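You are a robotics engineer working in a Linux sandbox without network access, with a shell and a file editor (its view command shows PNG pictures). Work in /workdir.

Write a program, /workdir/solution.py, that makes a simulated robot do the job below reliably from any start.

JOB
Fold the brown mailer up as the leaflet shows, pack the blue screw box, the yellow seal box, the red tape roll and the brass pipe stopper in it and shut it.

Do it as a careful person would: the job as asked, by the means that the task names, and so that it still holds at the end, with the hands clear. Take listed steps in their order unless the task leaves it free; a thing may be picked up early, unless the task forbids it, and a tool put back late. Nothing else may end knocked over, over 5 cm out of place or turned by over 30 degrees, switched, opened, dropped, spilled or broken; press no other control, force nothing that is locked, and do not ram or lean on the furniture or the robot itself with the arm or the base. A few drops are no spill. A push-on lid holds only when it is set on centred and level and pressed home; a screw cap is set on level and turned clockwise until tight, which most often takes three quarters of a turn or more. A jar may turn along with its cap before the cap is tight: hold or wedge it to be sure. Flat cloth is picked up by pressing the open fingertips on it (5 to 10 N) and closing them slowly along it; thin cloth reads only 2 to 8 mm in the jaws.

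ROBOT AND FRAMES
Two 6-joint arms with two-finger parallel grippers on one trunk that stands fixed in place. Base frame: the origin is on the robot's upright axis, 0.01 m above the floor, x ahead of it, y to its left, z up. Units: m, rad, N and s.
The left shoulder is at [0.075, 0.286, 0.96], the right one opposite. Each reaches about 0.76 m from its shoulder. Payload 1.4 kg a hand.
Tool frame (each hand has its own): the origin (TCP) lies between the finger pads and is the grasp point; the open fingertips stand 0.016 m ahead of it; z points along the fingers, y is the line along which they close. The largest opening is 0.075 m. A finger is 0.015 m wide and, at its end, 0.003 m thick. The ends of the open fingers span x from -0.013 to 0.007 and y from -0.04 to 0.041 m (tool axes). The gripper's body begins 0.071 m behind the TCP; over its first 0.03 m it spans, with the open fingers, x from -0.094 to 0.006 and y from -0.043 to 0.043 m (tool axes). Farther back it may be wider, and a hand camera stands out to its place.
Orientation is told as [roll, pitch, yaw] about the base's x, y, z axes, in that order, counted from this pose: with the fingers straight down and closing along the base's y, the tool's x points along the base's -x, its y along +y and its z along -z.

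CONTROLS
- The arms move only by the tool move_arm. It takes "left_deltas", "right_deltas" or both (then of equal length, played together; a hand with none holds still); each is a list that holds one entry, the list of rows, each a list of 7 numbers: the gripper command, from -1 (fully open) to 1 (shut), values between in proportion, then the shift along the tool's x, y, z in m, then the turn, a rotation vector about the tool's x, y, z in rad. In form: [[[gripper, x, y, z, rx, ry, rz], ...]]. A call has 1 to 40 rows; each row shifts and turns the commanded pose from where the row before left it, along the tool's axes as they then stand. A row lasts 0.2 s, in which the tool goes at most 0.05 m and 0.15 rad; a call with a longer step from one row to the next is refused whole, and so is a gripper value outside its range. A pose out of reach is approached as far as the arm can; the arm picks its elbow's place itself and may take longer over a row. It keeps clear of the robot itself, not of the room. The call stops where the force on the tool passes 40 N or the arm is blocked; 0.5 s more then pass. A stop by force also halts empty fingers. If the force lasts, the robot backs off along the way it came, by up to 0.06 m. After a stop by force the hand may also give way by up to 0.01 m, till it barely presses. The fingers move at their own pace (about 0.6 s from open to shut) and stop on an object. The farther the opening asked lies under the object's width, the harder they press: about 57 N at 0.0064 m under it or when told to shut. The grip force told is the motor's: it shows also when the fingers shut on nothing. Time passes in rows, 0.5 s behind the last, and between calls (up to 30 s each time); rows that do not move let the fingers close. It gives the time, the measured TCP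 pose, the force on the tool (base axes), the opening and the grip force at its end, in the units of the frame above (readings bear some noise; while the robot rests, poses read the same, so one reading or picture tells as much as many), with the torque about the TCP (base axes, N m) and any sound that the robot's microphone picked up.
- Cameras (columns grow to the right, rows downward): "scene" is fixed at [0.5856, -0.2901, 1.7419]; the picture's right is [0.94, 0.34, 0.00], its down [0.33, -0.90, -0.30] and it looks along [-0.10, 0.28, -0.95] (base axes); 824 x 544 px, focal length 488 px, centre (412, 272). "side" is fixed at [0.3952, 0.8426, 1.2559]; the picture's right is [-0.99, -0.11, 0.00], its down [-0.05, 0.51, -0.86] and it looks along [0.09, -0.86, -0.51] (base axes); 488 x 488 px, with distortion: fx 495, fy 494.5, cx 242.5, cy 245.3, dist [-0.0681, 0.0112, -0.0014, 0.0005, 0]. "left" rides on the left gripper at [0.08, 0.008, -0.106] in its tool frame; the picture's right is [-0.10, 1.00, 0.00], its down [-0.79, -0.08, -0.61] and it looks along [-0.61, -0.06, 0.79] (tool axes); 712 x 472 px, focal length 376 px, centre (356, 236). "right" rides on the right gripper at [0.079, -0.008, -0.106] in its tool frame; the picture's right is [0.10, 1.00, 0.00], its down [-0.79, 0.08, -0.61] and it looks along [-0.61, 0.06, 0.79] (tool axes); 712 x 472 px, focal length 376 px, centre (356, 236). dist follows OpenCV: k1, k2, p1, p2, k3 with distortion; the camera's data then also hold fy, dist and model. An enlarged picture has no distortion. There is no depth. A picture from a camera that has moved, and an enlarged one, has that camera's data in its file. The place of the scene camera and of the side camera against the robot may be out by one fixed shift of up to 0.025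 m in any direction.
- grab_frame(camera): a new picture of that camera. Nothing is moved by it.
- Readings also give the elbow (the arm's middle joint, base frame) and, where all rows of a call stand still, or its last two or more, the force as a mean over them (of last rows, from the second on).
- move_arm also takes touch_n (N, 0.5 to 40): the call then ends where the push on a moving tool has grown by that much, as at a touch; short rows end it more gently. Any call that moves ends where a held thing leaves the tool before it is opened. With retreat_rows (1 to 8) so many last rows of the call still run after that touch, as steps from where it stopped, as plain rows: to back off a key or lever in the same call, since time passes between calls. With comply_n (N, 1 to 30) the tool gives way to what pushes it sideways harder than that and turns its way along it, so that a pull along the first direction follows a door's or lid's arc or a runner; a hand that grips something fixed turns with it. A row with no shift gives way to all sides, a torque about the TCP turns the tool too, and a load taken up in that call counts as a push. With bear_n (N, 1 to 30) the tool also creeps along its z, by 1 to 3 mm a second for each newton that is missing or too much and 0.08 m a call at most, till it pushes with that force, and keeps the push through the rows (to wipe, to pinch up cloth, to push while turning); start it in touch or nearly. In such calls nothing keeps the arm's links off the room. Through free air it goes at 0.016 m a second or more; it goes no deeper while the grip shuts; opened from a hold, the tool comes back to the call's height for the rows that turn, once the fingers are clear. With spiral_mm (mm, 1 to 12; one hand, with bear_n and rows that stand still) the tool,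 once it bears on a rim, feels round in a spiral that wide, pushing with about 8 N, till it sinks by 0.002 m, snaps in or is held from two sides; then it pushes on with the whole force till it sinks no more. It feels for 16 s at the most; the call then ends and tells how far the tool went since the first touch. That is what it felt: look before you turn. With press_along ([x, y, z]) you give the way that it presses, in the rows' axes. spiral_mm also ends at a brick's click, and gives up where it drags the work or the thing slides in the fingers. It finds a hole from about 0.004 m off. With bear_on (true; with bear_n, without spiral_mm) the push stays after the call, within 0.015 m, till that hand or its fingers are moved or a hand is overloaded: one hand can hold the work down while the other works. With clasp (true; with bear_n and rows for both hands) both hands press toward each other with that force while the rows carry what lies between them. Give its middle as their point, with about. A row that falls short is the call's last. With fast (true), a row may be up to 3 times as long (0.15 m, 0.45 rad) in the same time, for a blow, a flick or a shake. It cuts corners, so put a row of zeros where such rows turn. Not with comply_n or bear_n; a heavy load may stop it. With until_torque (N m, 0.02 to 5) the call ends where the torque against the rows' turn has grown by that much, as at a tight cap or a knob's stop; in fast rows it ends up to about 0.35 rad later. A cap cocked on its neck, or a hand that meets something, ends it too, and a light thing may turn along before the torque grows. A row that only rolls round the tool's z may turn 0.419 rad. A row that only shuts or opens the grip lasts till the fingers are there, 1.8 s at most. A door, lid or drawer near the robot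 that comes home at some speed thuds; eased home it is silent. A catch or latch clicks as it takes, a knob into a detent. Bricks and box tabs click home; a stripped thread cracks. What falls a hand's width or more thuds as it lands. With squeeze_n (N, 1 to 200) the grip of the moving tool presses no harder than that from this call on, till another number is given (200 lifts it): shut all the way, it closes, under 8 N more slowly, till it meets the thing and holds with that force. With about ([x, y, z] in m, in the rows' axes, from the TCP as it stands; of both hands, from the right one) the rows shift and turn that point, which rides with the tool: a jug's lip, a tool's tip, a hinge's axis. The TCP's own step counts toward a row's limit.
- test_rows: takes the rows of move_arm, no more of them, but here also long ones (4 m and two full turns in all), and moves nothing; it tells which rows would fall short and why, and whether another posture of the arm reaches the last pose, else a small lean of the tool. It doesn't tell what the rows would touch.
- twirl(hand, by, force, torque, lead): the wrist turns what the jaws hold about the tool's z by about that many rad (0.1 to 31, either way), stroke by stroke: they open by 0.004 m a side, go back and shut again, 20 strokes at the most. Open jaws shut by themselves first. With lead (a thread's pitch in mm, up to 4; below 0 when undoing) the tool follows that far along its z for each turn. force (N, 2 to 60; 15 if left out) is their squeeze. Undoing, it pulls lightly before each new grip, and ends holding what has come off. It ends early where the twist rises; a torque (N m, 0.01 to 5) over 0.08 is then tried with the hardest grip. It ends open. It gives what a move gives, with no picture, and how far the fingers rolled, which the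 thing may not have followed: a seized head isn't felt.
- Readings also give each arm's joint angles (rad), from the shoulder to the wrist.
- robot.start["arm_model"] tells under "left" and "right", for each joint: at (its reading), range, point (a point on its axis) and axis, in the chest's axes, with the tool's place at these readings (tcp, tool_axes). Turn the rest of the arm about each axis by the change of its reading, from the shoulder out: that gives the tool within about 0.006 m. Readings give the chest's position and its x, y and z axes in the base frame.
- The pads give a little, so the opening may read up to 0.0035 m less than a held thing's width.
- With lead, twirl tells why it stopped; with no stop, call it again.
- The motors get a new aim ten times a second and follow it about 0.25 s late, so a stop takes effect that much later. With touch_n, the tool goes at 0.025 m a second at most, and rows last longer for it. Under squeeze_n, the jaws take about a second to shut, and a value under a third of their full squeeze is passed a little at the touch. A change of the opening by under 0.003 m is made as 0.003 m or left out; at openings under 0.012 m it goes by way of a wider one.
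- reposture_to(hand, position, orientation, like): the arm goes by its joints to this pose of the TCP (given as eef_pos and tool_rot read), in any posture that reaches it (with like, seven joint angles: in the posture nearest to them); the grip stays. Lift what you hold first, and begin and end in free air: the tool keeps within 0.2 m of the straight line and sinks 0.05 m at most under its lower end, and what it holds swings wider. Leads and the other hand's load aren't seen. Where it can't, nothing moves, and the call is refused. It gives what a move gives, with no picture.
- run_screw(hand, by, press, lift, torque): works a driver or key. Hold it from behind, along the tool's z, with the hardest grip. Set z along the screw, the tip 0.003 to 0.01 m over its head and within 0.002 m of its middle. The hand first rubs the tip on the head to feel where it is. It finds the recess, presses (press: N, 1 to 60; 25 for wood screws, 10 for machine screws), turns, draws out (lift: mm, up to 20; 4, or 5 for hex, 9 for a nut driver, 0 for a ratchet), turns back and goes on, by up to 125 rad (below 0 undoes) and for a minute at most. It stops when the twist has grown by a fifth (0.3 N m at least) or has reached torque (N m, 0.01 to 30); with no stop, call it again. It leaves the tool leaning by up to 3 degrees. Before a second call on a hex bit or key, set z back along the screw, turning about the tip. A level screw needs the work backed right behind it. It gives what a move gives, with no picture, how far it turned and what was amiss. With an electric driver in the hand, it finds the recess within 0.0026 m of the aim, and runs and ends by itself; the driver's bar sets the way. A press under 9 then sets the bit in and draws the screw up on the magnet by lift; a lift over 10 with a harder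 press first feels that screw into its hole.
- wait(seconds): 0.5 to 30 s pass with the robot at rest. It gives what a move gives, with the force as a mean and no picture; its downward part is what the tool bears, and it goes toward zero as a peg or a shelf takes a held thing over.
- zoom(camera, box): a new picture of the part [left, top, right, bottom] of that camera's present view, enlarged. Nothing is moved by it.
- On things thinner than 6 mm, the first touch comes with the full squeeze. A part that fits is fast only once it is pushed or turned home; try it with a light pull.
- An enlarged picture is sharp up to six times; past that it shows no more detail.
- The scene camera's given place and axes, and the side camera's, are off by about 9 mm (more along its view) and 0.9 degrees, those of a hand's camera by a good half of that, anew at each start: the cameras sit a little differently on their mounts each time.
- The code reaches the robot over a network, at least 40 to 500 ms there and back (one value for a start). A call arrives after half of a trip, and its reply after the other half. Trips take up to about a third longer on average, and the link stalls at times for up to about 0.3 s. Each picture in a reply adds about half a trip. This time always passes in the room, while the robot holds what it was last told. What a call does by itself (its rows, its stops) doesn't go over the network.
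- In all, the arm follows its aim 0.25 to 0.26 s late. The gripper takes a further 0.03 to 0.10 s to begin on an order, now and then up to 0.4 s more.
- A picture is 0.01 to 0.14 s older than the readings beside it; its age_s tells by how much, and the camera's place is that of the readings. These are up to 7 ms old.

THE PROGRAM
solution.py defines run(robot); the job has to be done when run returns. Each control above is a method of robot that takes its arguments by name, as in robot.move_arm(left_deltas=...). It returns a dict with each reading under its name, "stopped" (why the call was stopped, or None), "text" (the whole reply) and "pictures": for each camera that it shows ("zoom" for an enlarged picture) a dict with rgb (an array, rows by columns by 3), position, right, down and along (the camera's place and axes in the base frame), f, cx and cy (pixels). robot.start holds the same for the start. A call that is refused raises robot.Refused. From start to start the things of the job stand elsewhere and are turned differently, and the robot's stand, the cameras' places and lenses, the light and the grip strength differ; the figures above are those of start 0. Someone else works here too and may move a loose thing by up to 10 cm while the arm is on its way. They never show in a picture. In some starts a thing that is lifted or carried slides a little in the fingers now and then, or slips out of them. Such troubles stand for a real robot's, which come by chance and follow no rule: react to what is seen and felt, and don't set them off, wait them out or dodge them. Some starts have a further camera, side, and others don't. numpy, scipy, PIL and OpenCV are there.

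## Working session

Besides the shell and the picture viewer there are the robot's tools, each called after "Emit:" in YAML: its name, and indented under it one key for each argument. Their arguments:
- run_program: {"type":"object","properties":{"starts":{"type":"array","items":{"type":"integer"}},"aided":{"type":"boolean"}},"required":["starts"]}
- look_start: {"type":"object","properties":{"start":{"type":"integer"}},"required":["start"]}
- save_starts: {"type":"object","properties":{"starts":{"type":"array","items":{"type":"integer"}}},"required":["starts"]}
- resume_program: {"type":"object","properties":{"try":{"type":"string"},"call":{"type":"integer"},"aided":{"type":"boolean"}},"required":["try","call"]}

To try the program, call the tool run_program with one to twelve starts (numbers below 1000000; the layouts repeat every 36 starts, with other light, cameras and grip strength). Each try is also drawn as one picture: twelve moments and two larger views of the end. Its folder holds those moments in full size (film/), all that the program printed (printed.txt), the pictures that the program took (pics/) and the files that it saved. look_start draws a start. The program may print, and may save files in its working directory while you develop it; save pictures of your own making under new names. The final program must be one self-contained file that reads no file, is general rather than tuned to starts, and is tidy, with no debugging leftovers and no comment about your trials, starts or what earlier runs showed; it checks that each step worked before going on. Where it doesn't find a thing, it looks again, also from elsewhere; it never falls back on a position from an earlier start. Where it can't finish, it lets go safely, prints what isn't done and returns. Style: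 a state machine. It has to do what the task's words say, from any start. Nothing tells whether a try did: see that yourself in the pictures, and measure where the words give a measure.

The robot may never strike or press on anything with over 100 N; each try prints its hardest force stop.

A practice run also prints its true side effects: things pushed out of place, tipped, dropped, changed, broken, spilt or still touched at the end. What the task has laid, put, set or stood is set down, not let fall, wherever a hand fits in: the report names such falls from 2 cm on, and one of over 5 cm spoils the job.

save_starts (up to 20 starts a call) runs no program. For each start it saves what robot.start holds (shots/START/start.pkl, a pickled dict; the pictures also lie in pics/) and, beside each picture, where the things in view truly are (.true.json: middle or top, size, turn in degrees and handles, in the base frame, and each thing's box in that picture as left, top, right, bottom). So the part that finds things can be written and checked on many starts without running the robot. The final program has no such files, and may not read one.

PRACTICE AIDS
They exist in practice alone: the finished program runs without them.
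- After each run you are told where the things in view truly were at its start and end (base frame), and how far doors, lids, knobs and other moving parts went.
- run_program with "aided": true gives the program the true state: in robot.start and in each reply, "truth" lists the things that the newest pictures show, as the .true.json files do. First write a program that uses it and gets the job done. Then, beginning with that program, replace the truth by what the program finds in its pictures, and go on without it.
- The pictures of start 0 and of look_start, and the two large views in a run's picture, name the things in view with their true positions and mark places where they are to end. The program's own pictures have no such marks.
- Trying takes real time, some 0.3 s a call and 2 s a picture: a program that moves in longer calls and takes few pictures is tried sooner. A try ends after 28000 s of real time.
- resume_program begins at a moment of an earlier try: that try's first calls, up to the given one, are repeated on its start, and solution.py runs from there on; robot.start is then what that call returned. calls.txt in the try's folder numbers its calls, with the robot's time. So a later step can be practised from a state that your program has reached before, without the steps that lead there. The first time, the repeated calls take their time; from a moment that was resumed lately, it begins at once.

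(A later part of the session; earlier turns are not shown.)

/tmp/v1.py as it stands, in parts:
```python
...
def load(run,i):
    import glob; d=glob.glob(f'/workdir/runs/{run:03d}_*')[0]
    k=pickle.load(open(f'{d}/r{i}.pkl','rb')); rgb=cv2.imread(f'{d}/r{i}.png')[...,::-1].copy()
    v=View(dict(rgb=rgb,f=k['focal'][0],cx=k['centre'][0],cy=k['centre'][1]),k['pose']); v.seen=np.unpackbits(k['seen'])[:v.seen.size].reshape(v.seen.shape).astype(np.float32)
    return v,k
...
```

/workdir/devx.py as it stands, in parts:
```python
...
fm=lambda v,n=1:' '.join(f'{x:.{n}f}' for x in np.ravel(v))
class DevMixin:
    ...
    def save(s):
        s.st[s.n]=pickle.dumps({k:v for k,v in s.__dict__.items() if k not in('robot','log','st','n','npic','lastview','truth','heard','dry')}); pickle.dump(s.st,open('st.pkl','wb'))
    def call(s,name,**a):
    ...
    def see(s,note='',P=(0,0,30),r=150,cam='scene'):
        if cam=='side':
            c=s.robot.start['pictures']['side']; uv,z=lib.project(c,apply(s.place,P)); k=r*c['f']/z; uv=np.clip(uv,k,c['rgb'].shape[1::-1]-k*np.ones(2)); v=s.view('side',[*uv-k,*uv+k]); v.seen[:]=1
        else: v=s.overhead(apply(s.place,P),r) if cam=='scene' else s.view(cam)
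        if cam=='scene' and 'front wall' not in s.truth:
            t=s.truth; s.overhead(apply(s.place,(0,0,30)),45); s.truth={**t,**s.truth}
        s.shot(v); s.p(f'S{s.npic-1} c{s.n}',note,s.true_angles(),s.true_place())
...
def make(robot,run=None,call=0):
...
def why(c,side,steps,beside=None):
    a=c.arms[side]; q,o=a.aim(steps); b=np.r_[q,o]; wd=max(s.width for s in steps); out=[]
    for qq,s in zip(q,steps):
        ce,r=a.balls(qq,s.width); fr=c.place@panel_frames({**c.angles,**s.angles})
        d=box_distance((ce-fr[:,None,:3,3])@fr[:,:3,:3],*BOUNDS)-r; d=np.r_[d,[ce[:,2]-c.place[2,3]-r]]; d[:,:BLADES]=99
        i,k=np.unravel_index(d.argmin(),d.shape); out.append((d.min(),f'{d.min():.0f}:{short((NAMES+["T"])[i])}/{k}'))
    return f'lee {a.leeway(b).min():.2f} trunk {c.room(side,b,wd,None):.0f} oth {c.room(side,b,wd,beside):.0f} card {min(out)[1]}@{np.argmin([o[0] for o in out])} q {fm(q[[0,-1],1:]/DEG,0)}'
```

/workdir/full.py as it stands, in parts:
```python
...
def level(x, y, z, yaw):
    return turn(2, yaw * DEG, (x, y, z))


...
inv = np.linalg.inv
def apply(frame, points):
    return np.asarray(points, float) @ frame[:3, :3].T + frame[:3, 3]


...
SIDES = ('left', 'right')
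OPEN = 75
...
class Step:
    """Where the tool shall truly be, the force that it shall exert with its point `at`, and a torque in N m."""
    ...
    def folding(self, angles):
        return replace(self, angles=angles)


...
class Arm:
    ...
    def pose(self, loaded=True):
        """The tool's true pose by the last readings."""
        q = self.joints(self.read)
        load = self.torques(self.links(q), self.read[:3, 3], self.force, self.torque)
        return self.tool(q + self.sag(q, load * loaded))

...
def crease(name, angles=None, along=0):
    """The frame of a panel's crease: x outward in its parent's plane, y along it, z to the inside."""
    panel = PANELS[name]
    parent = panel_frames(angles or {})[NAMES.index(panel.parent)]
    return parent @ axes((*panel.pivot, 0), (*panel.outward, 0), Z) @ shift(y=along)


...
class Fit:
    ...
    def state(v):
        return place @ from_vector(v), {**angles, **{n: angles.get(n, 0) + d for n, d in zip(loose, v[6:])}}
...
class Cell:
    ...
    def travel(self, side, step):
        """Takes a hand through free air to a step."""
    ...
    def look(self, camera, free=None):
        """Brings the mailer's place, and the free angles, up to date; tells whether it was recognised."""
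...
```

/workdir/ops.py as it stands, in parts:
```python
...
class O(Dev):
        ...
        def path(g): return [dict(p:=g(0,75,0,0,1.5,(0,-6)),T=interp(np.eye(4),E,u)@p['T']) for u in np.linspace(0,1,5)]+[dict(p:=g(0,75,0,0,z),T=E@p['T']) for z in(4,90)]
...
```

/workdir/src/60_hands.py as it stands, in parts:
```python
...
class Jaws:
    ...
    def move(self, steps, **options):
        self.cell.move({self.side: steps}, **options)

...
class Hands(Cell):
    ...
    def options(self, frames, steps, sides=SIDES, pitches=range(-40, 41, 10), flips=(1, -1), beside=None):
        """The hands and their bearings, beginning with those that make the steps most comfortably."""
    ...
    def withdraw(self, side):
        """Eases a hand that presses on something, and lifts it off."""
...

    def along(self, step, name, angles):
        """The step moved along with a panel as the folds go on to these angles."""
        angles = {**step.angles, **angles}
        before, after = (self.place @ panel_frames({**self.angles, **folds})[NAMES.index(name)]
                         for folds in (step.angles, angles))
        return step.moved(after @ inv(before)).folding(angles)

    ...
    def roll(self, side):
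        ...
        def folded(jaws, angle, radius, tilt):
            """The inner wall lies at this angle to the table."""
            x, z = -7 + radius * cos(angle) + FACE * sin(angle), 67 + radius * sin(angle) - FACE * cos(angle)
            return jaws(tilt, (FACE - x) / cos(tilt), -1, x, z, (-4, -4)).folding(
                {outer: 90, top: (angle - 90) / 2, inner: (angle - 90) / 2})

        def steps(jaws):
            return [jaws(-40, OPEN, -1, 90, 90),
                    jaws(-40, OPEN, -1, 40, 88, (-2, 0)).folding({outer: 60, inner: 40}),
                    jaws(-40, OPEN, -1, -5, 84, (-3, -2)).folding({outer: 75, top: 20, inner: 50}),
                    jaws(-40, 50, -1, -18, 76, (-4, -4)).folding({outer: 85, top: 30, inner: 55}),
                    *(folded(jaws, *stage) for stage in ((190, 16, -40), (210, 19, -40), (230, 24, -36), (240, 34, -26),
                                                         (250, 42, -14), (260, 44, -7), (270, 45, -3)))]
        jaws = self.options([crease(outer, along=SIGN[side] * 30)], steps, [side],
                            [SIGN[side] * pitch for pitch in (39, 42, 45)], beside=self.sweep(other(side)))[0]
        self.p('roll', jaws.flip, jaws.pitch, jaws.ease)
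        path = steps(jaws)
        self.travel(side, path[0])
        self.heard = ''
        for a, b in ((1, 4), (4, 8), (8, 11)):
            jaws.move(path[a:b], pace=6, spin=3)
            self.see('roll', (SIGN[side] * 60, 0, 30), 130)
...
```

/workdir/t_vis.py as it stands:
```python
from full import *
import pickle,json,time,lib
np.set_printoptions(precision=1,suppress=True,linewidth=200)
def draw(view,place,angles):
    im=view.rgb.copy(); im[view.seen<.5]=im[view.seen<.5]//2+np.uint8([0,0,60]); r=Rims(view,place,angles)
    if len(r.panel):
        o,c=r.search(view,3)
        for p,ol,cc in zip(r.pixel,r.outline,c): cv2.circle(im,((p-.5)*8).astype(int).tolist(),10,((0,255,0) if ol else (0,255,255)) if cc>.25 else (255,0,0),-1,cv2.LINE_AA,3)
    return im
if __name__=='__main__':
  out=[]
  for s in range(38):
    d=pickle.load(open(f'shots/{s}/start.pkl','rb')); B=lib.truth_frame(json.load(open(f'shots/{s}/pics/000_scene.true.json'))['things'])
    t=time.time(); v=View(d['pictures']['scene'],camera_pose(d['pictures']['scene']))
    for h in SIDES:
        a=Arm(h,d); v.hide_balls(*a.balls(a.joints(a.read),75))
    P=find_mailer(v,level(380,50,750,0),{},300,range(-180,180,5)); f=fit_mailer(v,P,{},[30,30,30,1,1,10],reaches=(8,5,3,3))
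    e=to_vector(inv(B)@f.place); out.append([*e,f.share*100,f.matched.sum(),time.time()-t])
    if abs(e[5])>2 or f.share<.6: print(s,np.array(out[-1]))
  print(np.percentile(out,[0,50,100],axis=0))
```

```bash
cd /workdir && cat devx.py dry.py lg v.py build.py; cat runs/036_start33/solution.py
```

```text
import sys,os,copy,pickle,json
sys.path.insert(0,'/workdir')
import full
from full import *
import lib
from t_vis import draw
def short(n): return {'tuck':'tf','left wing':'llw','right wing':'rlw'}.get(n) or ''.join(w[0] for w in n.split())
fm=lambda v,n=1:' '.join(f'{x:.{n}f}' for x in np.ravel(v))
class DevMixin:
    def setup(s,call=0,st=None):
        s.log=open('log.txt','w'); s.n=call; s.st=st or {}; s.npic=0; s.truth={}; s.dry=False; s.verbose=0
    def p(s,*a): print(*a,file=s.log,flush=True)
    def save(s):
        s.st[s.n]=pickle.dumps({k:v for k,v in s.__dict__.items() if k not in('robot','log','st','n','npic','lastview','truth','heard','dry')}); pickle.dump(s.st,open('st.pkl','wb'))
    def call(s,name,**a):
        if name!='move_arm': s.save()
        r=super().call(name,**a); s.n+=1; s.t=r.get('t')
        if name in('zoom','grab_frame'): s.truth={t['name'].replace('brown mailer ',''):t for t in r.get('truth',[])}
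        for k,v in r.items():
            if name not in('zoom','grab_frame') and not k.startswith(('left','right','chest','truth','pictures','text','stopped','arm_model','stops')) and k!='t': s.p(f'  c{s.n}',k,v)
        if r.get('stopped'): s.p(f'  c{s.n} STOP',r['stopped'][:110])
        for l in r['text'].split('\n'):
            if any(w in l.lower() for w in ('out of reach',)): s.p(f'  c{s.n} !!',l[:170])
        s.save(); return r
    def view(s,camera,box=None):
        s.lastview=v=super().view(camera,box); return v
    def shot(s,v,place=None,angles=None):
        cv2.imwrite(f'v{s.npic}.png',draw(v,s.place if place is None else place,s.angles if angles is None else angles)[...,::-1]); cv2.imwrite(f'r{s.npic}.png',v.rgb[...,::-1])
        pickle.dump(dict(pose=v.pose,focal=v.focal,centre=v.centre,seen=np.packbits(v.seen>.5),place=s.place,angles=s.angles,truth=s.truth),open(f'r{s.npic}.pkl','wb')); s.npic+=1
    def true_angles(s): return ' '.join(f"{''.join(w[0] for w in k.split())}{t['now']:.0f}" for k,t in sorted(s.truth.items()) if abs(t.get('now',0))>1.5)
    def match(s,view,free=None,**k):
        f=super().match(view,free,**k); s.shot(view,f.place,f.angles)
        s.p(f'V{s.npic-1} c{s.n} {f.share:.2f}/{f.matched.sum():.0f} d',fm(to_vector(inv(s.place)@f.place)[[0,1,2,5]],0),*[f'{short(n)}={f.angles.get(n,0):.0f}/{f.matched[NAMES.index(n)]}' for n in free or()],'|',s.true_angles()); return f
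    def see(s,note='',P=(0,0,30),r=150,cam='scene'):
        if cam=='side':
            c=s.robot.start['pictures']['side']; uv,z=lib.project(c,apply(s.place,P)); k=r*c['f']/z; uv=np.clip(uv,k,c['rgb'].shape[1::-1]-k*np.ones(2)); v=s.view('side',[*uv-k,*uv+k]); v.seen[:]=1
        else: v=s.overhead(apply(s.place,P),r) if cam=='scene' else s.view(cam)
        if cam=='scene' and 'front wall' not in s.truth:
            t=s.truth; s.overhead(apply(s.place,(0,0,30)),45); s.truth={**t,**s.truth}
        s.shot(v); s.p(f'S{s.npic-1} c{s.n}',note,s.true_angles(),s.true_place())
    def true_place(s):
        t=s.truth.get('brown mailer')
        return '@'+fm(apply(inv(s.place),np.array(t['centre'])*1000),0)+f" y{t['yaw']-heading(s.place):.0f} t{t['tilt']}" if t else ''
    def watch(s,side,P,eye):
        a=s.arms[side]; P,eye=apply(s.place,P),apply(s.place,eye)
        st=max((Step(axes(eye,X,P-eye)@turn(2,r*DEG)@turn(0,-12*DEG)@inv(a.mount),OPEN) for r in range(0,360,15)),key=lambda t:s.ease(side,[t]))
        s.p('watch',fm(s.ease(side,[st]),2)); s.travel(side,st)
    def go(c,x,y,yaw):
        g=level(x,y,c.height,yaw); v,c.verbose=c.verbose,0
        for i in range(5):
            d=to_vector(inv(g)@c.place)
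            if norm(d[:2])<10 and abs(d[5])<4: break
            c.slide(g); c.p('at',fm(to_vector(c.place),0))
        c.verbose=v
    def lifts(c,*names):
        for n in names:
            for i in range(3):
                c.p('==',n,c.n); c.lift(n)
                if c.dry: c.angles[n]=19
                if c.angles.get(n,0)>14: break
    def choose(s,*a,**k):
        j=super().choose(*a,**k); s.p('choose',j.side,j.flip,j.pitch,fm(j.local[:3,3],0),f'ease {j.ease:.2f}'); return j
    def choose_pair(s,*a,**k):
        js=super().choose_pair(*a,**k); s.p('pair',*[f'{j.side} {j.flip} {j.pitch} {fm(j.local[:3,3],0)} ease {j.ease:.2f} |' for j in js]); return js
    def send(s,orders,pace,spin,**k):
        s.save(); super().send(orders,pace,spin,**k)
        for h in orders:
            e=to_vector(inv(s.arms[h].order)@s.arms[h].read)
            if pace>40 and (norm(e[:3])>4 or norm(e[3:])>1.2): s.p(f'  c{s.n} travel err',fm(e))
    def move(s,paths,**k):
        try: super().move(paths,**k)
        except Setback as e:
            if 'cannot' in str(e):
                for h,st in paths.items(): q=s.arms[h].aim(st)[1]; s.p('  lee',fm(s.arms[h].leeway(q),2),'room',fm(s.room(h,q,st[0].width,None)),'q',fm(q[-1]/DEG,0))
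            raise
    def tell(s,j,note=''):
        a=j.arm; s.p(f' c{s.n} {note} in',fm(j.tip(-1)),'out',fm(j.tip(1)[::2]),f'a{j.tilt():.1f} w{a.width:.1f} F',fm(a.force@j.frame[:3,:3],0))
class DevCell(DevMixin,Hands): pass
class Shim:
    def __init__(s,robot,start): s._r=robot; s.start=start
    def __getattr__(s,k): return getattr(s._r,k)
def make(robot,run=None,call=0):
    if run is None:
        c=DevCell(robot); c.setup(); pickle.dump({k:v for k,v in robot.start.items()},open('start.pkl','wb')); return c
    import glob,shutil
    d=glob.glob(f'/workdir/runs/{run:03d}_*')[0]; shutil.copy(d+'/start.pkl','start.pkl')
    c=DevCell(Shim(robot,pickle.load(open('start.pkl','rb')))); st={k:v for k,v in pickle.load(open(d+'/st.pkl','rb')).items() if k<=call}
    c.__dict__.update(pickle.loads(st[call])); c.setup(call,st)
    if hasattr(type(robot),'dry'): robot.attach(c); c.dry=True
    return c

_move=Jaws.move
def _told(j,steps,**k):
    import inspect
    f=inspect.stack()[1]
    try: _move(j,steps,**k)
    finally:
        if getattr(j.cell,'verbose',1) and (not j.cell.dry or 'v' in sys.argv): j.cell.tell(j,f.function)
Jaws.move=_told

def why(c,side,steps,beside=None):
    a=c.arms[side]; q,o=a.aim(steps); b=np.r_[q,o]; wd=max(s.width for s in steps); out=[]
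    for qq,s in zip(q,steps):
        ce,r=a.balls(qq,s.width); fr=c.place@panel_frames({**c.angles,**s.angles})
        d=box_distance((ce-fr[:,None,:3,3])@fr[:,:3,:3],*BOUNDS)-r; d=np.r_[d,[ce[:,2]-c.place[2,3]-r]]; d[:,:BLADES]=99
        i,k=np.unravel_index(d.argmin(),d.shape); out.append((d.min(),f'{d.min():.0f}:{short((NAMES+["T"])[i])}/{k}'))
    return f'lee {a.leeway(b).min():.2f} trunk {c.room(side,b,wd,None):.0f} oth {c.room(side,b,wd,beside):.0f} card {min(out)[1]}@{np.argmin([o[0] for o in out])} q {fm(q[[0,-1],1:]/DEG,0)}'
"""offline run of solution.py with a perfect arm and no vision"""
import sys,os; sys.path.insert(0,'/workdir'); os.makedirs('/tmp/dry',exist_ok=True); os.chdir('/tmp/dry')
from devx import *
class Fake:
    dry=True
    class Refused(Exception): pass
    def attach(s,c):
        s.c=c; s.T={h:a.order.copy() for h,a in c.arms.items()}; s.w={h:a.width for h,a in c.arms.items()}; s.t=0
        c.log=sys.stdout; c.verbose='v' in sys.argv
        Jaws.land=lambda j,t,w,f,x,z=FACE:j.move([j(t,w,f,x,z)]); DevCell.save=lambda s:None; DevCell.see=lambda *a,**k:None
        DevCell.look=lambda c,*a,**k:Fit(c.place,c.angles,np.full(len(NAMES),50),1)
    def move_arm(s,**k):
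        r=dict(text='',stopped=None); s.c.heard+='click click'
        for h in SIDES:
            for row in k.get(h+'_deltas',[[]])[0]:
                assert norm(np.array(row[1:4]))<=.05 and norm(np.array(row[4:]))<=.15,row
                s.T[h]=s.T[h]@from_vector(np.array(row[1:])/np.repeat([.001,DEG],3)); s.w[h]=max(2.3,(1-row[0])*37.5)
            r.update({h+'_eef_pos':s.T[h][:3,3]/1000,h+'_tool_rot':Rotation.from_matrix(s.T[h][:3,:3]*[-1,1,-1]).as_euler('xyz'),h+'_ft_force':[0,0,6.],h+'_wrist_torque':[0,0,0.],h+'_width':s.w[h]/1000,h+'_grasp_force':0})
        return r
import solution,time
t=time.time(); f=Fake(); solution.run(f); print('dry ok',f.c.n,round(time.time()-t))
#!/bin/sh
cat $(ls -d /workdir/runs/* | tail -1)/log.txt | cut -c1-${1:-200}
import sys,glob,cv2
from model import sheet
a=sys.argv[1:]
d=sorted(glob.glob('/workdir/runs/*'))[-1] if a[0]=='-' else glob.glob(f'/workdir/runs/{int(a[0]):03d}_*')[0]
n=len(glob.glob(d+'/v*.png')); idx=[i%n for i in (eval(a[3],{'n':n}) if len(a)>3 else range(n))]
sheet([cv2.imread(f'{d}/{a[4] if len(a)>4 else "v"}{i}.png')[...,::-1] for i in idx],int(a[1]),float(a[2]),labels=idx)
import glob,sys
s='\n\n'.join(open(f).read().strip('\n')+'\n' for f in sorted(glob.glob('/workdir/src/*.py')))
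open('/workdir/full.py','w').write(s)
if 'final' in sys.argv: open('/workdir/solution.py','w').write(s)
import sys; sys.path.insert(0,'/workdir')
from devx import *
def run(robot):
    c=make(robot)
    for s in SIDES: c.park(s)
    v=c.view('scene'); c.place=find_mailer(v,c.place,{},300,range(-180,180,5))
    v=c.overhead(apply(c.place,(0,60,0)),280); seen=c.match(v,doubt=(30,30,30,1,1,10)).place; c.place=level(*seen[:3,3],heading(seen))
    for side in SIDES:
        arm=c.arms[side]
        for x,y,z,yaw,ty,tx in [(-40,0,130,0,-10,0),(0,0,70,60,-10,0),(0,0,60,-60,-10,0),(0,0,70,0,-35,0),(-30,0,70,0,-10,35),(-30,0,70,0,-10,-35),(-100,60,60,0,0,0),(-100,-60,60,0,0,0)]:
            d=c.place[:3,3]-arm.shoulder
            T=level(*c.place[:3,3],np.arctan2(d[1],d[0])/DEG)@turn(1,ty*DEG,(x,y,z))@turn(0,tx*DEG)@turn(2,yaw*DEG)@turn(1,np.pi)
            if c.ease(side,[Step(T,OPEN)])>.1: c.gauge(side,T); c.p(side,len(c.shots),fm(to_vector(c.place)),c.shots[-1][3])
        c.park(side)
    for a in c.arms.values(): c.p(fm(a.offset/DEG),'|',fm(a.flex/FLEX),'|',fm(np.std([to_vector(inv(a.tool(s[1]+a.sag(s[1])))@c.place@s[2]@inv(a.mount)) for s in c.shots if s[0]==a.side],0),2))
    c.scene_error=c.place@inv(seen); c.p(fm(to_vector(inv(c.place)@seen))); c.look('scene'); c.save()
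```

```bash
cd /workdir && tail -25 runs/060_start33/log.txt | cut -c1-220; tail -8 runs/060_start33/calls.txt | cut -c1-400; ls runs/060_start33 | grep -v '^[rv][0-9]'; cat runs/059_start33/solution.py | tail -15
```

```text
S29 c222 raised lbe90 lfe90 rfe90 riw11 row90 rwt-2 @-1 9 1 y1 t1
V30 c224 0.75/213 d -1 -1 -0 0 row=44/21 riw=26/31 | bw90 fw84 lbe89 lfe90 liw23 riw26
== 224 roll right
roll -1 45 0.1563166272174138
 c226 roll in -18.7 -4.5 80.4 out 19.4 47.8 a-40.5 w50.2 F 1 0 3
S31 c228 roll lbe89 lfe90 rbe96 rfe92 riw49 row90 rwt20 @-1 10 -2 y1 t0
  c229 STOP stopped in row 9 (right hand): the held thing left the tool; the commanded pose is now the measured one
 c230 roll in -28.7 2.4 47.2 out -3.0 33.9 a-27.3 w28.9 F 3 2 6
S32 c232 roll lbe88 lfe89 rbe90 rfe90 riw54 row90 rwt89 @-3 10 -2 y2 t0
 c233 roll in -22.7 2.1 34.0 out -3.8 31.9 a-6.3 w19.0 F 9 -5 13
S33 c235 roll lbe89 lfe89 rbe90 rfe90 riw70 row90 rwt93 @-3 10 -2 y2 t0
 c236 roll in -15.6 -3.1 28.2 out -3.2 26.7 a-6.5 w12.5 F -0 1 0
S34 c238 pump lbe89 lfe89 rbe90 rfe90 riw105 row90 rwt70 @-3 10 -2 y2 t0
 c239 roll in -14.4 -6.2 26.4 out -3.4 25.4 a-5.2 w11.0 F -3 3 -1
S35 c241 pump lbe89 lfe89 rbe90 rfe90 riw108 row90 rwt71 @-3 10 -2 y1 t0
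  c242 STOP stopped in row 5 (right hand): the held thing left the tool; the commanded pose is now the measured one
 c243 roll in -9.5 -3.1 25.2 out -0.8 25.3 a0.4 w8.7 F 3 -9 25
S36 c245 land [ -5.1 -68.5  77.2] lbe89 lfe89 rbe90 rfe90 riw102 row90 rwt78 @-1 11 -2 y1 t0
  c246 heard click, click
 c246 roll in -13.9 -13.9 13.2 out -4.8 13.1 a-0.7 w9.1 F -2 2 25
S37 c248 press [ -6.9 -75.6  69.3] lbe88 lfe89 rbe90 rfe90 riw89 row90 rwt91 @-1 11 -2 y1 t0
 c249 roll in -10.3 -13.7 12.0 out -1.6 11.9 a-0.3 w8.7 F 1 0 10
  c250 STOP stopped in row 2 (left hand): the force on the tool passed its limit at 62 N (the readings are from after the 
SETBACK stopped in row 2 (left hand): the force on the tool passed its limit at 62 N (the readings are from after the stop); the commanded pose is now the measured one
S38 c252  lbe88 lfe89 liw23 rbe90 rfe90 riw89 row90 rwt91 @-1 10 -1 y1 t0
245 626.8 s zoom
246 629.8 s move_arm
247 629.9 s zoom
248 630.0 s zoom
249 631.4 s move_arm
250 632.4 s move_arm
251 632.5 s zoom
252 632.6 s zoom
calls.txt
film
film.png
log.txt
pics
printed.txt
solution.py
st.pkl
start.pkl
from devx import *
np.set_printoptions(precision=1,suppress=True)
def run(robot):
    c=make(robot,47,177); c.verbose=1
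    try:
        for s in SIDES[::-1]: c.clinch_ear(s+' front ear'); c.p('==',c.n)
        c.verbose=0
        c.raise_back('left',True)
        c.p('==',c.n); c.raise_side('right','left'); c.verbose=1
        c.p('==',c.n); c.roll('right'); c.p('==',c.n)
        l=c.arms['left']; s=Step(l.pose(),40); c.move({'left':[s,s,s.moved(shift(z=80))]})
        c.raise_side('left','right'); c.p('==',c.n)
        c.roll('left'); c.p('==',c.n)
    except Setback as e: c.p('SETBACK',e); c.see()
    c.save()
```

```bash
cd /workdir && cat > stt.py <<'E'
"""python3 stt.py RUN call... : tips, force of both hands in the mailer frame"""
import sys,glob,pickle
from devx import *
st=pickle.load(open(glob.glob(f'runs/{int(sys.argv[1]):03d}_*')[0]+'/st.pkl','rb'))
for n in map(int,sys.argv[2:]):
    d=pickle.loads(st[n]); P=inv(d['place'])
    print(n,*[f"{h[0]}: tip {fm(apply(P@a.pose(),a.tip))} z {fm((P@a.pose())[:3,2],2)} w{a.width:.1f} F {fm(P[:3,:3]@a.force,0)} |" for h,a in d['arms'].items()])
E
python3 stt.py 60 211 212 215 224 236 246 249 250; python3 stt.py 59 235 236
```

```text
211 l: tip -92.6 62.4 42.5 z -0.01 -0.12 -0.99 w44.1 F -2 -2 -1 | r: tip 679.9 -283.4 229.1 z -0.00 -0.00 -1.00 w74.9 F -0 0 1 |
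212 l: tip -88.8 64.4 42.9 z 0.00 -0.11 -0.99 w2.3 F 1 1 2 | r: tip 679.9 -283.6 229.1 z -0.00 -0.00 -1.00 w74.9 F -0 0 0 |
215 l: tip -87.9 27.2 30.6 z 0.01 0.75 -0.67 w2.3 F 2 1 19 | r: tip 681.6 -282.8 228.9 z 0.00 0.00 -1.00 w74.9 F 1 1 0 |
224 l: tip -90.4 27.8 29.7 z 0.01 0.75 -0.67 w2.3 F -1 0 18 | r: tip 156.3 -29.1 132.2 z -0.09 0.64 -0.76 w74.9 F 1 0 0 |
236 l: tip -92.9 25.5 27.0 z -0.01 0.74 -0.67 w2.3 F -2 -7 28 | r: tip 83.8 27.0 27.5 z -0.10 0.70 -0.71 w12.5 F -0 1 0 |
246 l: tip -91.2 26.1 25.6 z 0.00 0.74 -0.68 w2.3 F 0 -5 26 | r: tip 83.9 16.3 13.2 z -0.03 0.68 -0.73 w9.1 F -2 2 25 |
249 l: tip -93.2 26.5 25.7 z -0.00 0.74 -0.68 w2.3 F -2 -5 27 | r: tip 87.2 16.4 11.9 z -0.02 0.68 -0.73 w8.7 F 1 0 10 |
250 l: tip -94.9 3.4 7.6 z 0.00 0.67 -0.74 w21.3 F -0 1 4 | r: tip 87.9 15.6 11.5 z -0.02 0.68 -0.73 w8.7 F 0 -1 0 |
235 l: tip -92.6 24.7 27.0 z 0.01 0.73 -0.68 w2.3 F 0 -2 20 | r: tip 84.1 35.7 10.0 z -0.01 0.63 -0.78 w8.7 F -0 -0 21 |
236 l: tip -91.9 20.9 99.2 z 0.02 0.70 -0.71 w40.3 F 1 0 1 | r: tip 86.4 38.2 10.9 z -0.00 0.64 -0.77 w8.4 F 1 2 20 |
```

```bash
cd /workdir
python3 - <<'E'
import re
p='src/60_hands.py'; s=open(p).read()
s=s.replace('''    def along(self, step, name, angles):''','''    def release(self, side, width):
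        """Eases a hand that holds something, opens it and lifts it off."""
        arm = self.arms[side]
        self.move({side: [Step(arm.pose(), opening) for opening in [arm.opening] * 3 + [width] * 2]})
        self.withdraw(side)

    def along(self, step, name, angles):''')
open(p,'w').write(s)
E
cat >> devx.py <<'E'

def _do(c,f,*a): c.p('==',c.n,f.__name__,*[x for x in a if isinstance(x,str)]); return f(*a)
DevMixin.do=_do
np.set_printoptions(precision=1,suppress=True)
E
cat > solution.py <<'E'
import sys; sys.path.insert(0,'/workdir')
from devx import *
def run(robot):
    c=make(robot,60,249); do=c.do
    try:
        do(c.release,'left',40)
        do(c.raise_side,'left','right'); c.verbose=1
        do(c.roll,'left')
        for h in SIDES: do(c.release,h,30)
        do(c.tow,level(450,60,c.height,-90)); c.see()
        c.p('==',c.n); c.look('left',{'lid':range(-12,20,4),'tuck':range(32,72,4)})
        do(c.fold_wings); c.see('wings',(0,0,80),160)
        do(c.shut_lid); c.see('end')
    except Setback as e: c.p('SETBACK',e); c.see()
    c.save()
E
python3 build.py; python3 dry.py | tail -22
```

```text
== 249 release left
== 251 raise_side left right
raise 1 -40 0.08392065525970896
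== 257 roll left
roll 1 -45 0.156316627217413
== 264 release left
== 266 release right
== 268 tow
choose left -1 0 35 -56 0 ease 0.35
== 273
== 273 fold_wings
wings [(1, 35, np.float64(-0.021527437670316337)), (-1, -35, np.float64(-0.02152743767031403))] 25.481078783167206
== 279 shut_lid
choose left 1 -20 -25 56 0 ease 0.30
dry ok 286 2
```

```bash
cd /workdir && python3 - <<'E'
p='src/60_hands.py'; s=open(p).read()
s=s.replace('''        for side in SIDES:
            self.travel(side, paths[side][0])
        self.move({side: path[1:5]''','''        self.p(self.why('left', paths['left']))
        for side in SIDES:
            self.travel(side, paths[side][0])
        self.move({side: path[1:5]''')
open(p,'w').write(s)
E
echo "DevMixin.why=why" >> devx.py; python3 build.py; python3 dry.py | tail -6
```

```text
== 273 fold_wings
wings [(1, 35, np.float64(-0.021527437670316337)), (-1, -35, np.float64(-0.02152743767031403))] 25.481078783167206
lee 0.08 trunk 54 oth 54 card -1:tf/19@17 q 50 59 83 36 -104 -0 166 -52 113 10
== 279 shut_lid
choose left 1 -20 -25 56 0 ease 0.30
dry ok 286 2
```

Emit:
resume_program:
  try: "060_start33"
  call: 249
  aided: true

```text
start 33: the program ran to its end; ended at 691 s after 38 calls; force stops 0; side effects: order box right side is still touched; order box right inner is still touched; order box right roll is still touched; order box left roll is still touched; order box left inner is still touched; picture: runs/061_start33/film.png
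truly, at the start (base frame, m): brown mailer middle [0.355, 0.037, 0.753], turned -67.0 degrees; blue screw box middle [0.567, -0.235, 0.764], turned 122.0 degrees; brown mailer inside top [0.359, 0.039, 0.755], turned -67.0 degrees; yellow seal box middle [0.546, -0.317, 0.764], turned 122.0 degrees; red tape roll middle [0.655, -0.261, 0.764], turned 118.0 degrees; brass pipe stopper middle [0.627, -0.192, 0.766], turned 118.0 degrees; brown mailer front wall middle [0.274, 0.002, 0.753], turned to 0.0 degrees (shut 90.0, open 0.0); brown mailer left front ear middle [0.23, 0.109, 0.753], turned to -0.0 degrees (shut 90.0, open 0.0); brown mailer left outer wall middle [0.306, 0.153, 0.753], turned to -0.0 degrees (shut 90.0, open 0.0); brown mailer left wall top middle [0.292, 0.186, 0.753], turned to 0.0 degrees (shut 90.0, open 0.0); brown mailer right front ear middle [0.32, -0.103, 0.753], turned to -0.0 degrees (shut 90.0, open 0.0); brown mailer back wall middle [0.438, 0.072, 0.753], turned to -0.0 degrees (shut 90.0, open 0.0); brown mailer left inner wall middle [0.279, 0.219, 0.753], turned to 0.0 degrees (shut 90.0, open 0.0); brown mailer left back ear middle [0.391, 0.177, 0.753], turned to 0.0 degrees (shut 90.0, open 0.0); brown mailer right outer wall middle [0.405, -0.079, 0.753], turned to -0.0 degrees (shut 90.0, open 0.0); brown mailer right inner wall middle [0.432, -0.145, 0.753], turned to 0.0 degrees (shut 90.0, open 0.0)
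truly, at the end (base frame, m): brown mailer middle [0.443, 0.086, 0.754], turned -93.0 degrees; blue screw box middle [0.567, -0.235, 0.764], turned 122.0 degrees; brown mailer inside top [0.447, 0.086, 0.755], turned -93.0 degrees; yellow seal box middle [0.546, -0.317, 0.764], turned 122.0 degrees; red tape roll middle [0.655, -0.261, 0.764], turned 118.0 degrees; brass pipe stopper middle [0.627, -0.192, 0.766], turned 118.0 degrees; brown mailer right outer wall middle [0.437, -0.007, 0.786], turned to 90.4 degrees (shut 90.0, open 0.0); brown mailer right inner wall middle [0.438, 0.0, 0.786], turned to 88.5 degrees (shut 90.0, open 0.0); brown mailer right back ear middle [0.469, -0.005, 0.785], turned to 89.9 degrees (shut 90.0, open 0.0); brown mailer right front ear middle [0.405, -0.002, 0.786], turned to 89.9 degrees (shut 90.0, open 0.0); brown mailer right wall top middle [0.437, -0.003, 0.818], turned to 92.0 degrees (shut 90.0, open 0.0); brown mailer left outer wall middle [0.448, 0.179, 0.786], turned to 90.8 degrees (shut 90.0, open 0.0); brown mailer left back ear middle [0.479, 0.168, 0.785], turned to 104.9 degrees (shut 90.0, open 0.0); brown mailer left front ear middle [0.414, 0.172, 0.786], turned to 104.3 degrees (shut 90.0, open 0.0); brown mailer left wall top middle [0.447, 0.177, 0.822], turned to 15.1 degrees (shut 90.0, open 0.0); brown mailer left inner wall middle [0.446, 0.155, 0.849], turned to 26.4 degrees (shut 90.0, open 0.0)
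truly, parts that move: brown mailer front wall turns from 90 (shut) to 0 (open) degrees: 0 at the start, 0 to 146.3 on the way, 87.6 at the end; brown mailer left front ear turns from 90 (shut) to 0 (open) degrees: -0 at the start, -22.2 to 172 on the way, 104.3 at the end; brown mailer left outer wall turns from 90 (shut) to 0 (open) degrees: -0 at the start, -0.1 to 90.9 on the way, 90.8 at the end; brown mailer left wall top turns from 90 (shut) to 0 (open) degrees: 0 at the start, -2.1 to 16.5 on the way, 15.1 at the end; brown mailer right front ear turns from 90 (shut) to 0 (open) degrees: -0 at the start, -22.2 to 172 on the way, 89.9 at the end; brown mailer back wall turns from 90 (shut) to 0 (open) degrees: -0 at the start, -0.2 to 91 on the way, 90.2 at the end; brown mailer left inner wall turns from 90 (shut) to 0 (open) degrees: 0 at the start, 0 to 53.1 on the way, 26.4 at the end; brown mailer left back ear turns from 90 (shut) to 0 (open) degrees: 0 at the start, 0 to 152.1 on the way, 104.9 at the end
```

```bash
cd /workdir && ./lg 170
```

```text
== 249 release left
== 251 raise_side left right
raise 1 -40 0.07963810241651875
  c252 travel err 10.0 5.8 -3.3 -1.6 3.1 -0.0
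S0 c258 raised lfe90 liw10 low90 lwt-2 rbe90 rfe90 riw89 row90 rwt92 @-0 11 0 y0 t1
V1 c260 0.67/170 d -1 3 -3 0 low=43/21 liw=29/36 | bw90 fw88 liw26 rbe90 rfe90 riw89 row90 rwt92
== 260 roll left
roll 1 -45 0.15631662721741185
 c262 roll in -8.2 -1.3 74.0 out 30.9 43.2 a-38.2 w49.8 F 10 1 6
S2 c264 roll lbe94 lfe94 liw26 low90 lwt9 rbe90 rfe90 riw89 row90 rwt92 @10 12 1 y-2 t0
 c265 roll in -25.6 -21.7 68.5 out 1.5 53.9 a-28.4 w30.8 F 15 11 21
S3 c267 roll lbe108 lfe108 liw26 low91 lwt2 rbe90 rfe90 riw88 row90 rwt92 @25 23 1 y-8 t0
 c268 roll in -11.8 -22.5 47.2 out -3.4 46.5 a-5.0 w8.4 F 10 5 20
S4 c270 roll lbe108 lfe108 liw26 low91 lwt15 rbe90 rfe90 riw89 row90 rwt92 @24 22 1 y-7 t0
 c271 roll in 4.6 -32.1 29.5 out 13.0 29.7 a1.5 w8.4 F 10 3 22
S5 c273 land [ 4.6 35.3 78.9] lbe108 lfe108 liw32 low91 lwt14 rbe90 rfe90 riw89 row90 rwt92 @23 21 1 y-6 t0
 c274 roll in 14.2 -12.2 8.7 out 22.6 8.9 a1.7 w8.4 F 7 -1 20
S6 c276 press [14.5 48.4 66.3] lbe104 lfe104 liw26 low91 lwt14 rbe90 rfe90 riw88 row90 rwt92 @22 20 2 y-5 t0
 c277 roll in 14.2 -10.2 6.2 out 22.6 6.3 a1.2 w8.4 F 9 0 25
S7 c279 press [14.9 49.5 64.7] lbe105 lfe104 liw26 low91 lwt13 rbe90 rfe90 riw88 row90 rwt92 @22 20 2 y-5 t0
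 c280 roll in 13.8 -11.2 7.5 out 22.2 7.7 a1.6 w8.4 F 7 -1 26
S8 c282 press [13.7 49.1 65.5] lbe104 lfe104 liw26 low91 lwt14 rbe90 rfe90 riw88 row90 rwt92 @22 20 2 y-5 t0
 c283 roll in 13.7 -10.0 5.9 out 22.8 6.1 a1.4 w9.1 F 8 -1 25
S9 c285 press [14.3 49.5 64.6] lbe105 lfe104 liw26 low91 lwt15 rbe90 rfe90 riw88 row90 rwt92 @22 20 2 y-5 t0
SETBACK the tabs did not click home
S10 c287  lbe105 lfe104 liw26 low91 lwt15 rbe90 rfe90 riw88 row90 rwt92 @22 20 2 y-5 t0
```

```bash
cd /workdir && python3 v.py - 2 0.6 "[0,1,2,3]" r; python3 stt.py 61 251 258 262 265
```

```text
251 l: tip -96.8 -49.4 67.5 z -0.02 0.67 -0.75 w40.3 F 0 1 -1 | r: tip 88.6 16.7 12.4 z -0.01 0.68 -0.73 w8.7 F 0 1 13 |
258 l: tip -84.9 1.0 117.2 z -0.13 0.65 -0.75 w2.3 F -3 1 -2 | r: tip 87.7 15.6 12.6 z -0.01 0.68 -0.73 w8.7 F 1 -3 14 |
262 l: tip -104.5 30.8 58.6 z 0.42 0.72 -0.56 w49.8 F -10 -1 6 | r: tip 98.4 12.7 15.6 z 0.04 0.68 -0.73 w8.4 F 1 -2 18 |
265 l: tip -81.2 52.4 61.2 z 0.33 0.78 -0.54 w30.8 F -15 -11 21 | r: tip 113.3 13.8 15.6 z 0.10 0.68 -0.73 w8.7 F 3 2 21 |
```

View /workdir/pics/m.png

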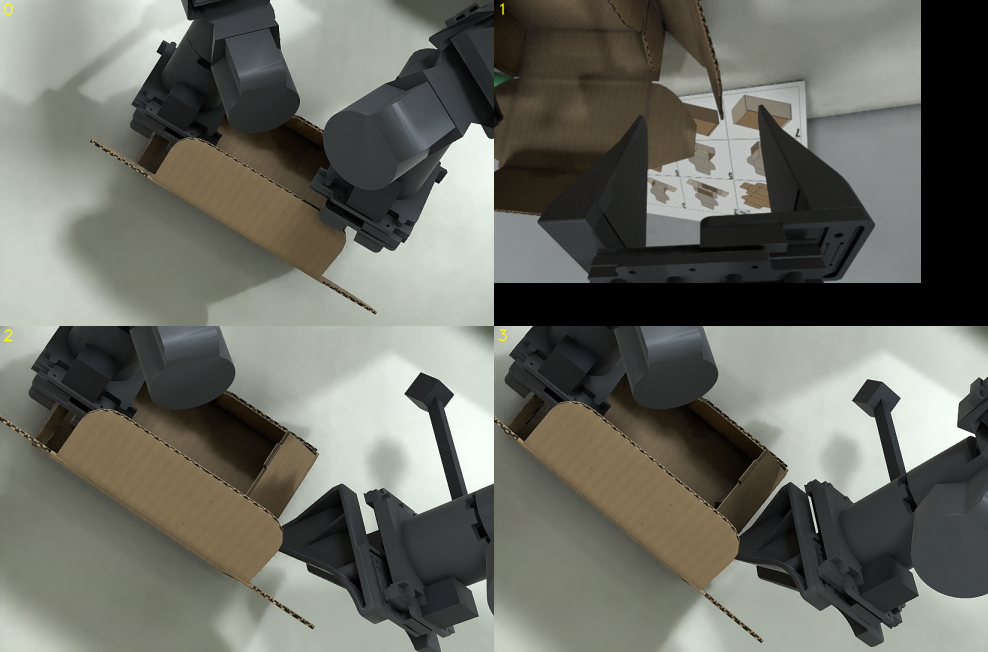

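```bash
cd /workdir && cat > crop.py <<'E'
"""crop.py RUN|- scale idx:x0,y0,x1,y1 ... -> pics/m.png (brightened)"""
import sys,glob,cv2,numpy as np
a=sys.argv[1:]
d=sorted(glob.glob('/workdir/runs/*'))[-1] if a[0]=='-' else glob.glob(f'/workdir/runs/{int(a[0]):03d}_*')[0]
out=[]
for s in a[2:]:
    i,b=s.split(':'); x0,y0,x1,y1=map(int,b.split(','))
    im=cv2.imread(f'{d}/r{i}.png' if i.isdigit() else f'{d}/{i}')[y0:y1,x0:x1]
    out.append(cv2.resize((255*(im/255.)**.7).astype(np.uint8),None,fx=float(a[1]),fy=float(a[1]),interpolation=cv2.INTER_CUBIC))
h=max(o.shape[0] for o in out)
cv2.imwrite('/workdir/pics/m.png',np.hstack([np.pad(o,((0,h-o.shape[0]),(0,4),(0,0))) for o in out]))
E
python3 crop.py - 1.5 3:300,80,600,400 10:300,80,600,400; ls runs/061_start33/film runs/061_start33/pics | head -40
```

```text
runs/061_start33/film:
00_92s.png
01_113s.png
02_140s.png
03_165s.png
04_203s.png
05_239s.png
06_307s.png
07_363s.png
08_434s.png
09_519s.png
10_611s.png
11_691s.png

runs/061_start33/pics:
305_zoom.json
305_zoom.png
306_zoom.json
306_zoom.png
308_left.json
308_left.png
311_zoom.json
311_zoom.png
312_zoom.json
312_zoom.png
314_zoom.json
314_zoom.png
315_zoom.json
315_zoom.png
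317_zoom.json
317_zoom.png
318_zoom.json
318_zoom.png
320_zoom.json
320_zoom.png
321_zoom.json
321_zoom.png
324_zoom.json
324_zoom.png
325_zoom.json
```

View /workdir/pics/m.png

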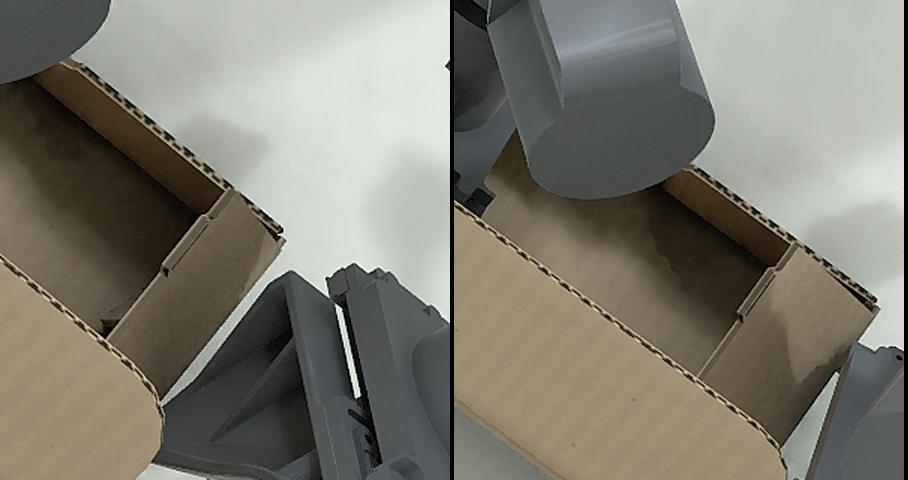

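```bash
cd /workdir
python3 - <<'E'
p='src/60_hands.py'; s=open(p).read()
a=s.index("            return [jaws(-40, OPEN, -1, 90, 90),"); b=s.index("        jaws = self.options([crease(outer, along")
s=s[:a]+'''            return [jaws(-40, OPEN, -1, 90, 88),
                    jaws(-40, OPEN, -1, 40, 93, (-2, 0)).folding({outer: 60, inner: 35}),
                    jaws(-40, OPEN, -1, -8, 97, (-2, 0)).folding({outer: 80, top: 10, inner: 40}),
                    jaws(-40, 60, -1, -27, 86, (-2, -2)).folding({outer: 90, top: 20, inner: 45}),
                    *(folded(jaws, *stage) for stage in ((180, 24, -40), (205, 24, -40), (225, 28, -36), (240, 35, -26),
                                                         (250, 42, -14), (260, 44, -7), (270, 45, -3)))]
'''+s[b:]
open(p,'w').write(s)
s=open('solution.py').read()
s=s.replace("make(robot,60,249)","make(robot,61,260)").replace("""        do(c.release,'left',40)
        do(c.raise_side,'left','right'); c.verbose=1
""","        c.verbose=1\n")
open('solution.py','w').write(s)
E
python3 build.py; python3 dry.py | tail -14
```

```text
== 260 roll left
roll 1 -45 0.15631662721741185
== 267 release left
== 269 release right
== 271 tow
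choose left -1 0 35 -56 0 ease 0.37
== 276
== 276 fold_wings
wings [(1, 35, np.float64(-0.019539324529335572)), (-1, -35, np.float64(-0.01953932452933717))] 25.392419450969
lee 0.08 trunk 54 oth 54 card -1:tf/19@17 q 50 59 84 36 -104 -1 165 -51 113 10
== 282 shut_lid
choose left 1 -20 -25 56 0 ease 0.30
dry ok 289 2
```

Emit:
resume_program:
  try: "061_start33"
  call: 260
  aided: true

```text
start 33: the program ran to its end; ended at 771 s after 56 calls; force stops 0; side effects: none; picture: runs/062_start33/film.png
truly, at the start (base frame, m): brown mailer middle [0.355, 0.037, 0.753], turned -67.0 degrees; blue screw box middle [0.567, -0.235, 0.764], turned 122.0 degrees; brown mailer inside top [0.359, 0.039, 0.755], turned -67.0 degrees; yellow seal box middle [0.546, -0.317, 0.764], turned 122.0 degrees; red tape roll middle [0.655, -0.261, 0.764], turned 118.0 degrees; brass pipe stopper middle [0.627, -0.192, 0.766], turned 118.0 degrees; brown mailer front wall middle [0.274, 0.002, 0.753], turned to 0.0 degrees (shut 90.0, open 0.0); brown mailer left front ear middle [0.23, 0.109, 0.753], turned to -0.0 degrees (shut 90.0, open 0.0); brown mailer left outer wall middle [0.306, 0.153, 0.753], turned to -0.0 degrees (shut 90.0, open 0.0); brown mailer left wall top middle [0.292, 0.186, 0.753], turned to 0.0 degrees (shut 90.0, open 0.0); brown mailer right front ear middle [0.32, -0.103, 0.753], turned to -0.0 degrees (shut 90.0, open 0.0); brown mailer back wall middle [0.438, 0.072, 0.753], turned to -0.0 degrees (shut 90.0, open 0.0); brown mailer left inner wall middle [0.279, 0.219, 0.753], turned to 0.0 degrees (shut 90.0, open 0.0); brown mailer left back ear middle [0.391, 0.177, 0.753], turned to 0.0 degrees (shut 90.0, open 0.0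); brown mailer right outer wall middle [0.405, -0.079, 0.753], turned to -0.0 degrees (shut 90.0, open 0.0); brown mailer right inner wall middle [0.432, -0.145, 0.753], turned to 0.0 degrees (shut 90.0, open 0.0)
truly, at the end (base frame, m): brown mailer middle [0.484, 0.053, 0.753], turned -98.0 degrees; blue screw box middle [0.567, -0.235, 0.764], turned 122.0 degrees; brown mailer inside top [0.488, 0.052, 0.755], turned -98.0 degrees; yellow seal box middle [0.546, -0.317, 0.764], turned 122.0 degrees; red tape roll middle [0.655, -0.261, 0.764], turned 118.0 degrees; brass pipe stopper middle [0.627, -0.192, 0.766], turned 118.0 degrees; brown mailer front wall middle [0.428, 0.061, 0.786], turned to 89.4 degrees (shut 90.0, open 0.0); brown mailer tuck flap middle [0.5, 0.05, 0.935], turned to 68.2 degrees (shut 90.0, open 0.0); brown mailer left front ear middle [0.465, 0.146, 0.785], turned to 89.5 degrees (shut 90.0, open 0.0); brown mailer left wall top middle [0.497, 0.142, 0.818], turned to 89.4 degrees (shut 90.0, open 0.0); brown mailer left lid wing middle [0.53, 0.145, 0.871], turned to 47.7 degrees (shut 90.0, open 0.0); brown mailer left inner wall middle [0.496, 0.138, 0.787], turned to 90.0 degrees (shut 90.0, open 0.0); brown mailer lid middle [0.533, 0.046, 0.873], turned to 5.1 degrees (shut 90.0, open 0.0); brown mailer left outer wall middle [0.497, 0.145, 0.786], turned to 89.6 degrees (shut 90.0, open 0.0); brown mailer right front ear middle [0.439, -0.032, 0.785], turned to 89.5 degrees (shut 90.0, open 0.0); brown mailer right wall top middle [0.471, -0.037, 0.818], turned to 90.3 degrees (shut 90.0, open 0.0)
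truly, parts that move: brown mailer front wall turns from 90 (shut) to 0 (open) degrees: 0 at the start, 0 to 89.4 on the way, 89.4 at the end; brown mailer left front ear turns from 90 (shut) to 0 (open) degrees: -0 at the start, -0 to 90.1 on the way, 89.5 at the end; brown mailer left outer wall turns from 90 (shut) to 0 (open) degrees: -0 at the start, -0 to 90.4 on the way, 89.6 at the end; brown mailer left wall top turns from 90 (shut) to 0 (open) degrees: 0 at the start, -2.1 to 90.8 on the way, 89.4 at the end; brown mailer right front ear turns from 90 (shut) to 0 (open) degrees: -0 at the start, -0 to 89.9 on the way, 89.5 at the end; brown mailer back wall turns from 90 (shut) to 0 (open) degrees: -0 at the start, -0 to 91.2 on the way, 91.2 at the end; brown mailer left inner wall turns from 90 (shut) to 0 (open) degrees: 0 at the start, 0 to 137 on the way, 90 at the end; brown mailer left back ear turns from 90 (shut) to 0 (open) degrees: 0 at the start, 0 to 90.1 on the way, 89.5 at the end
```

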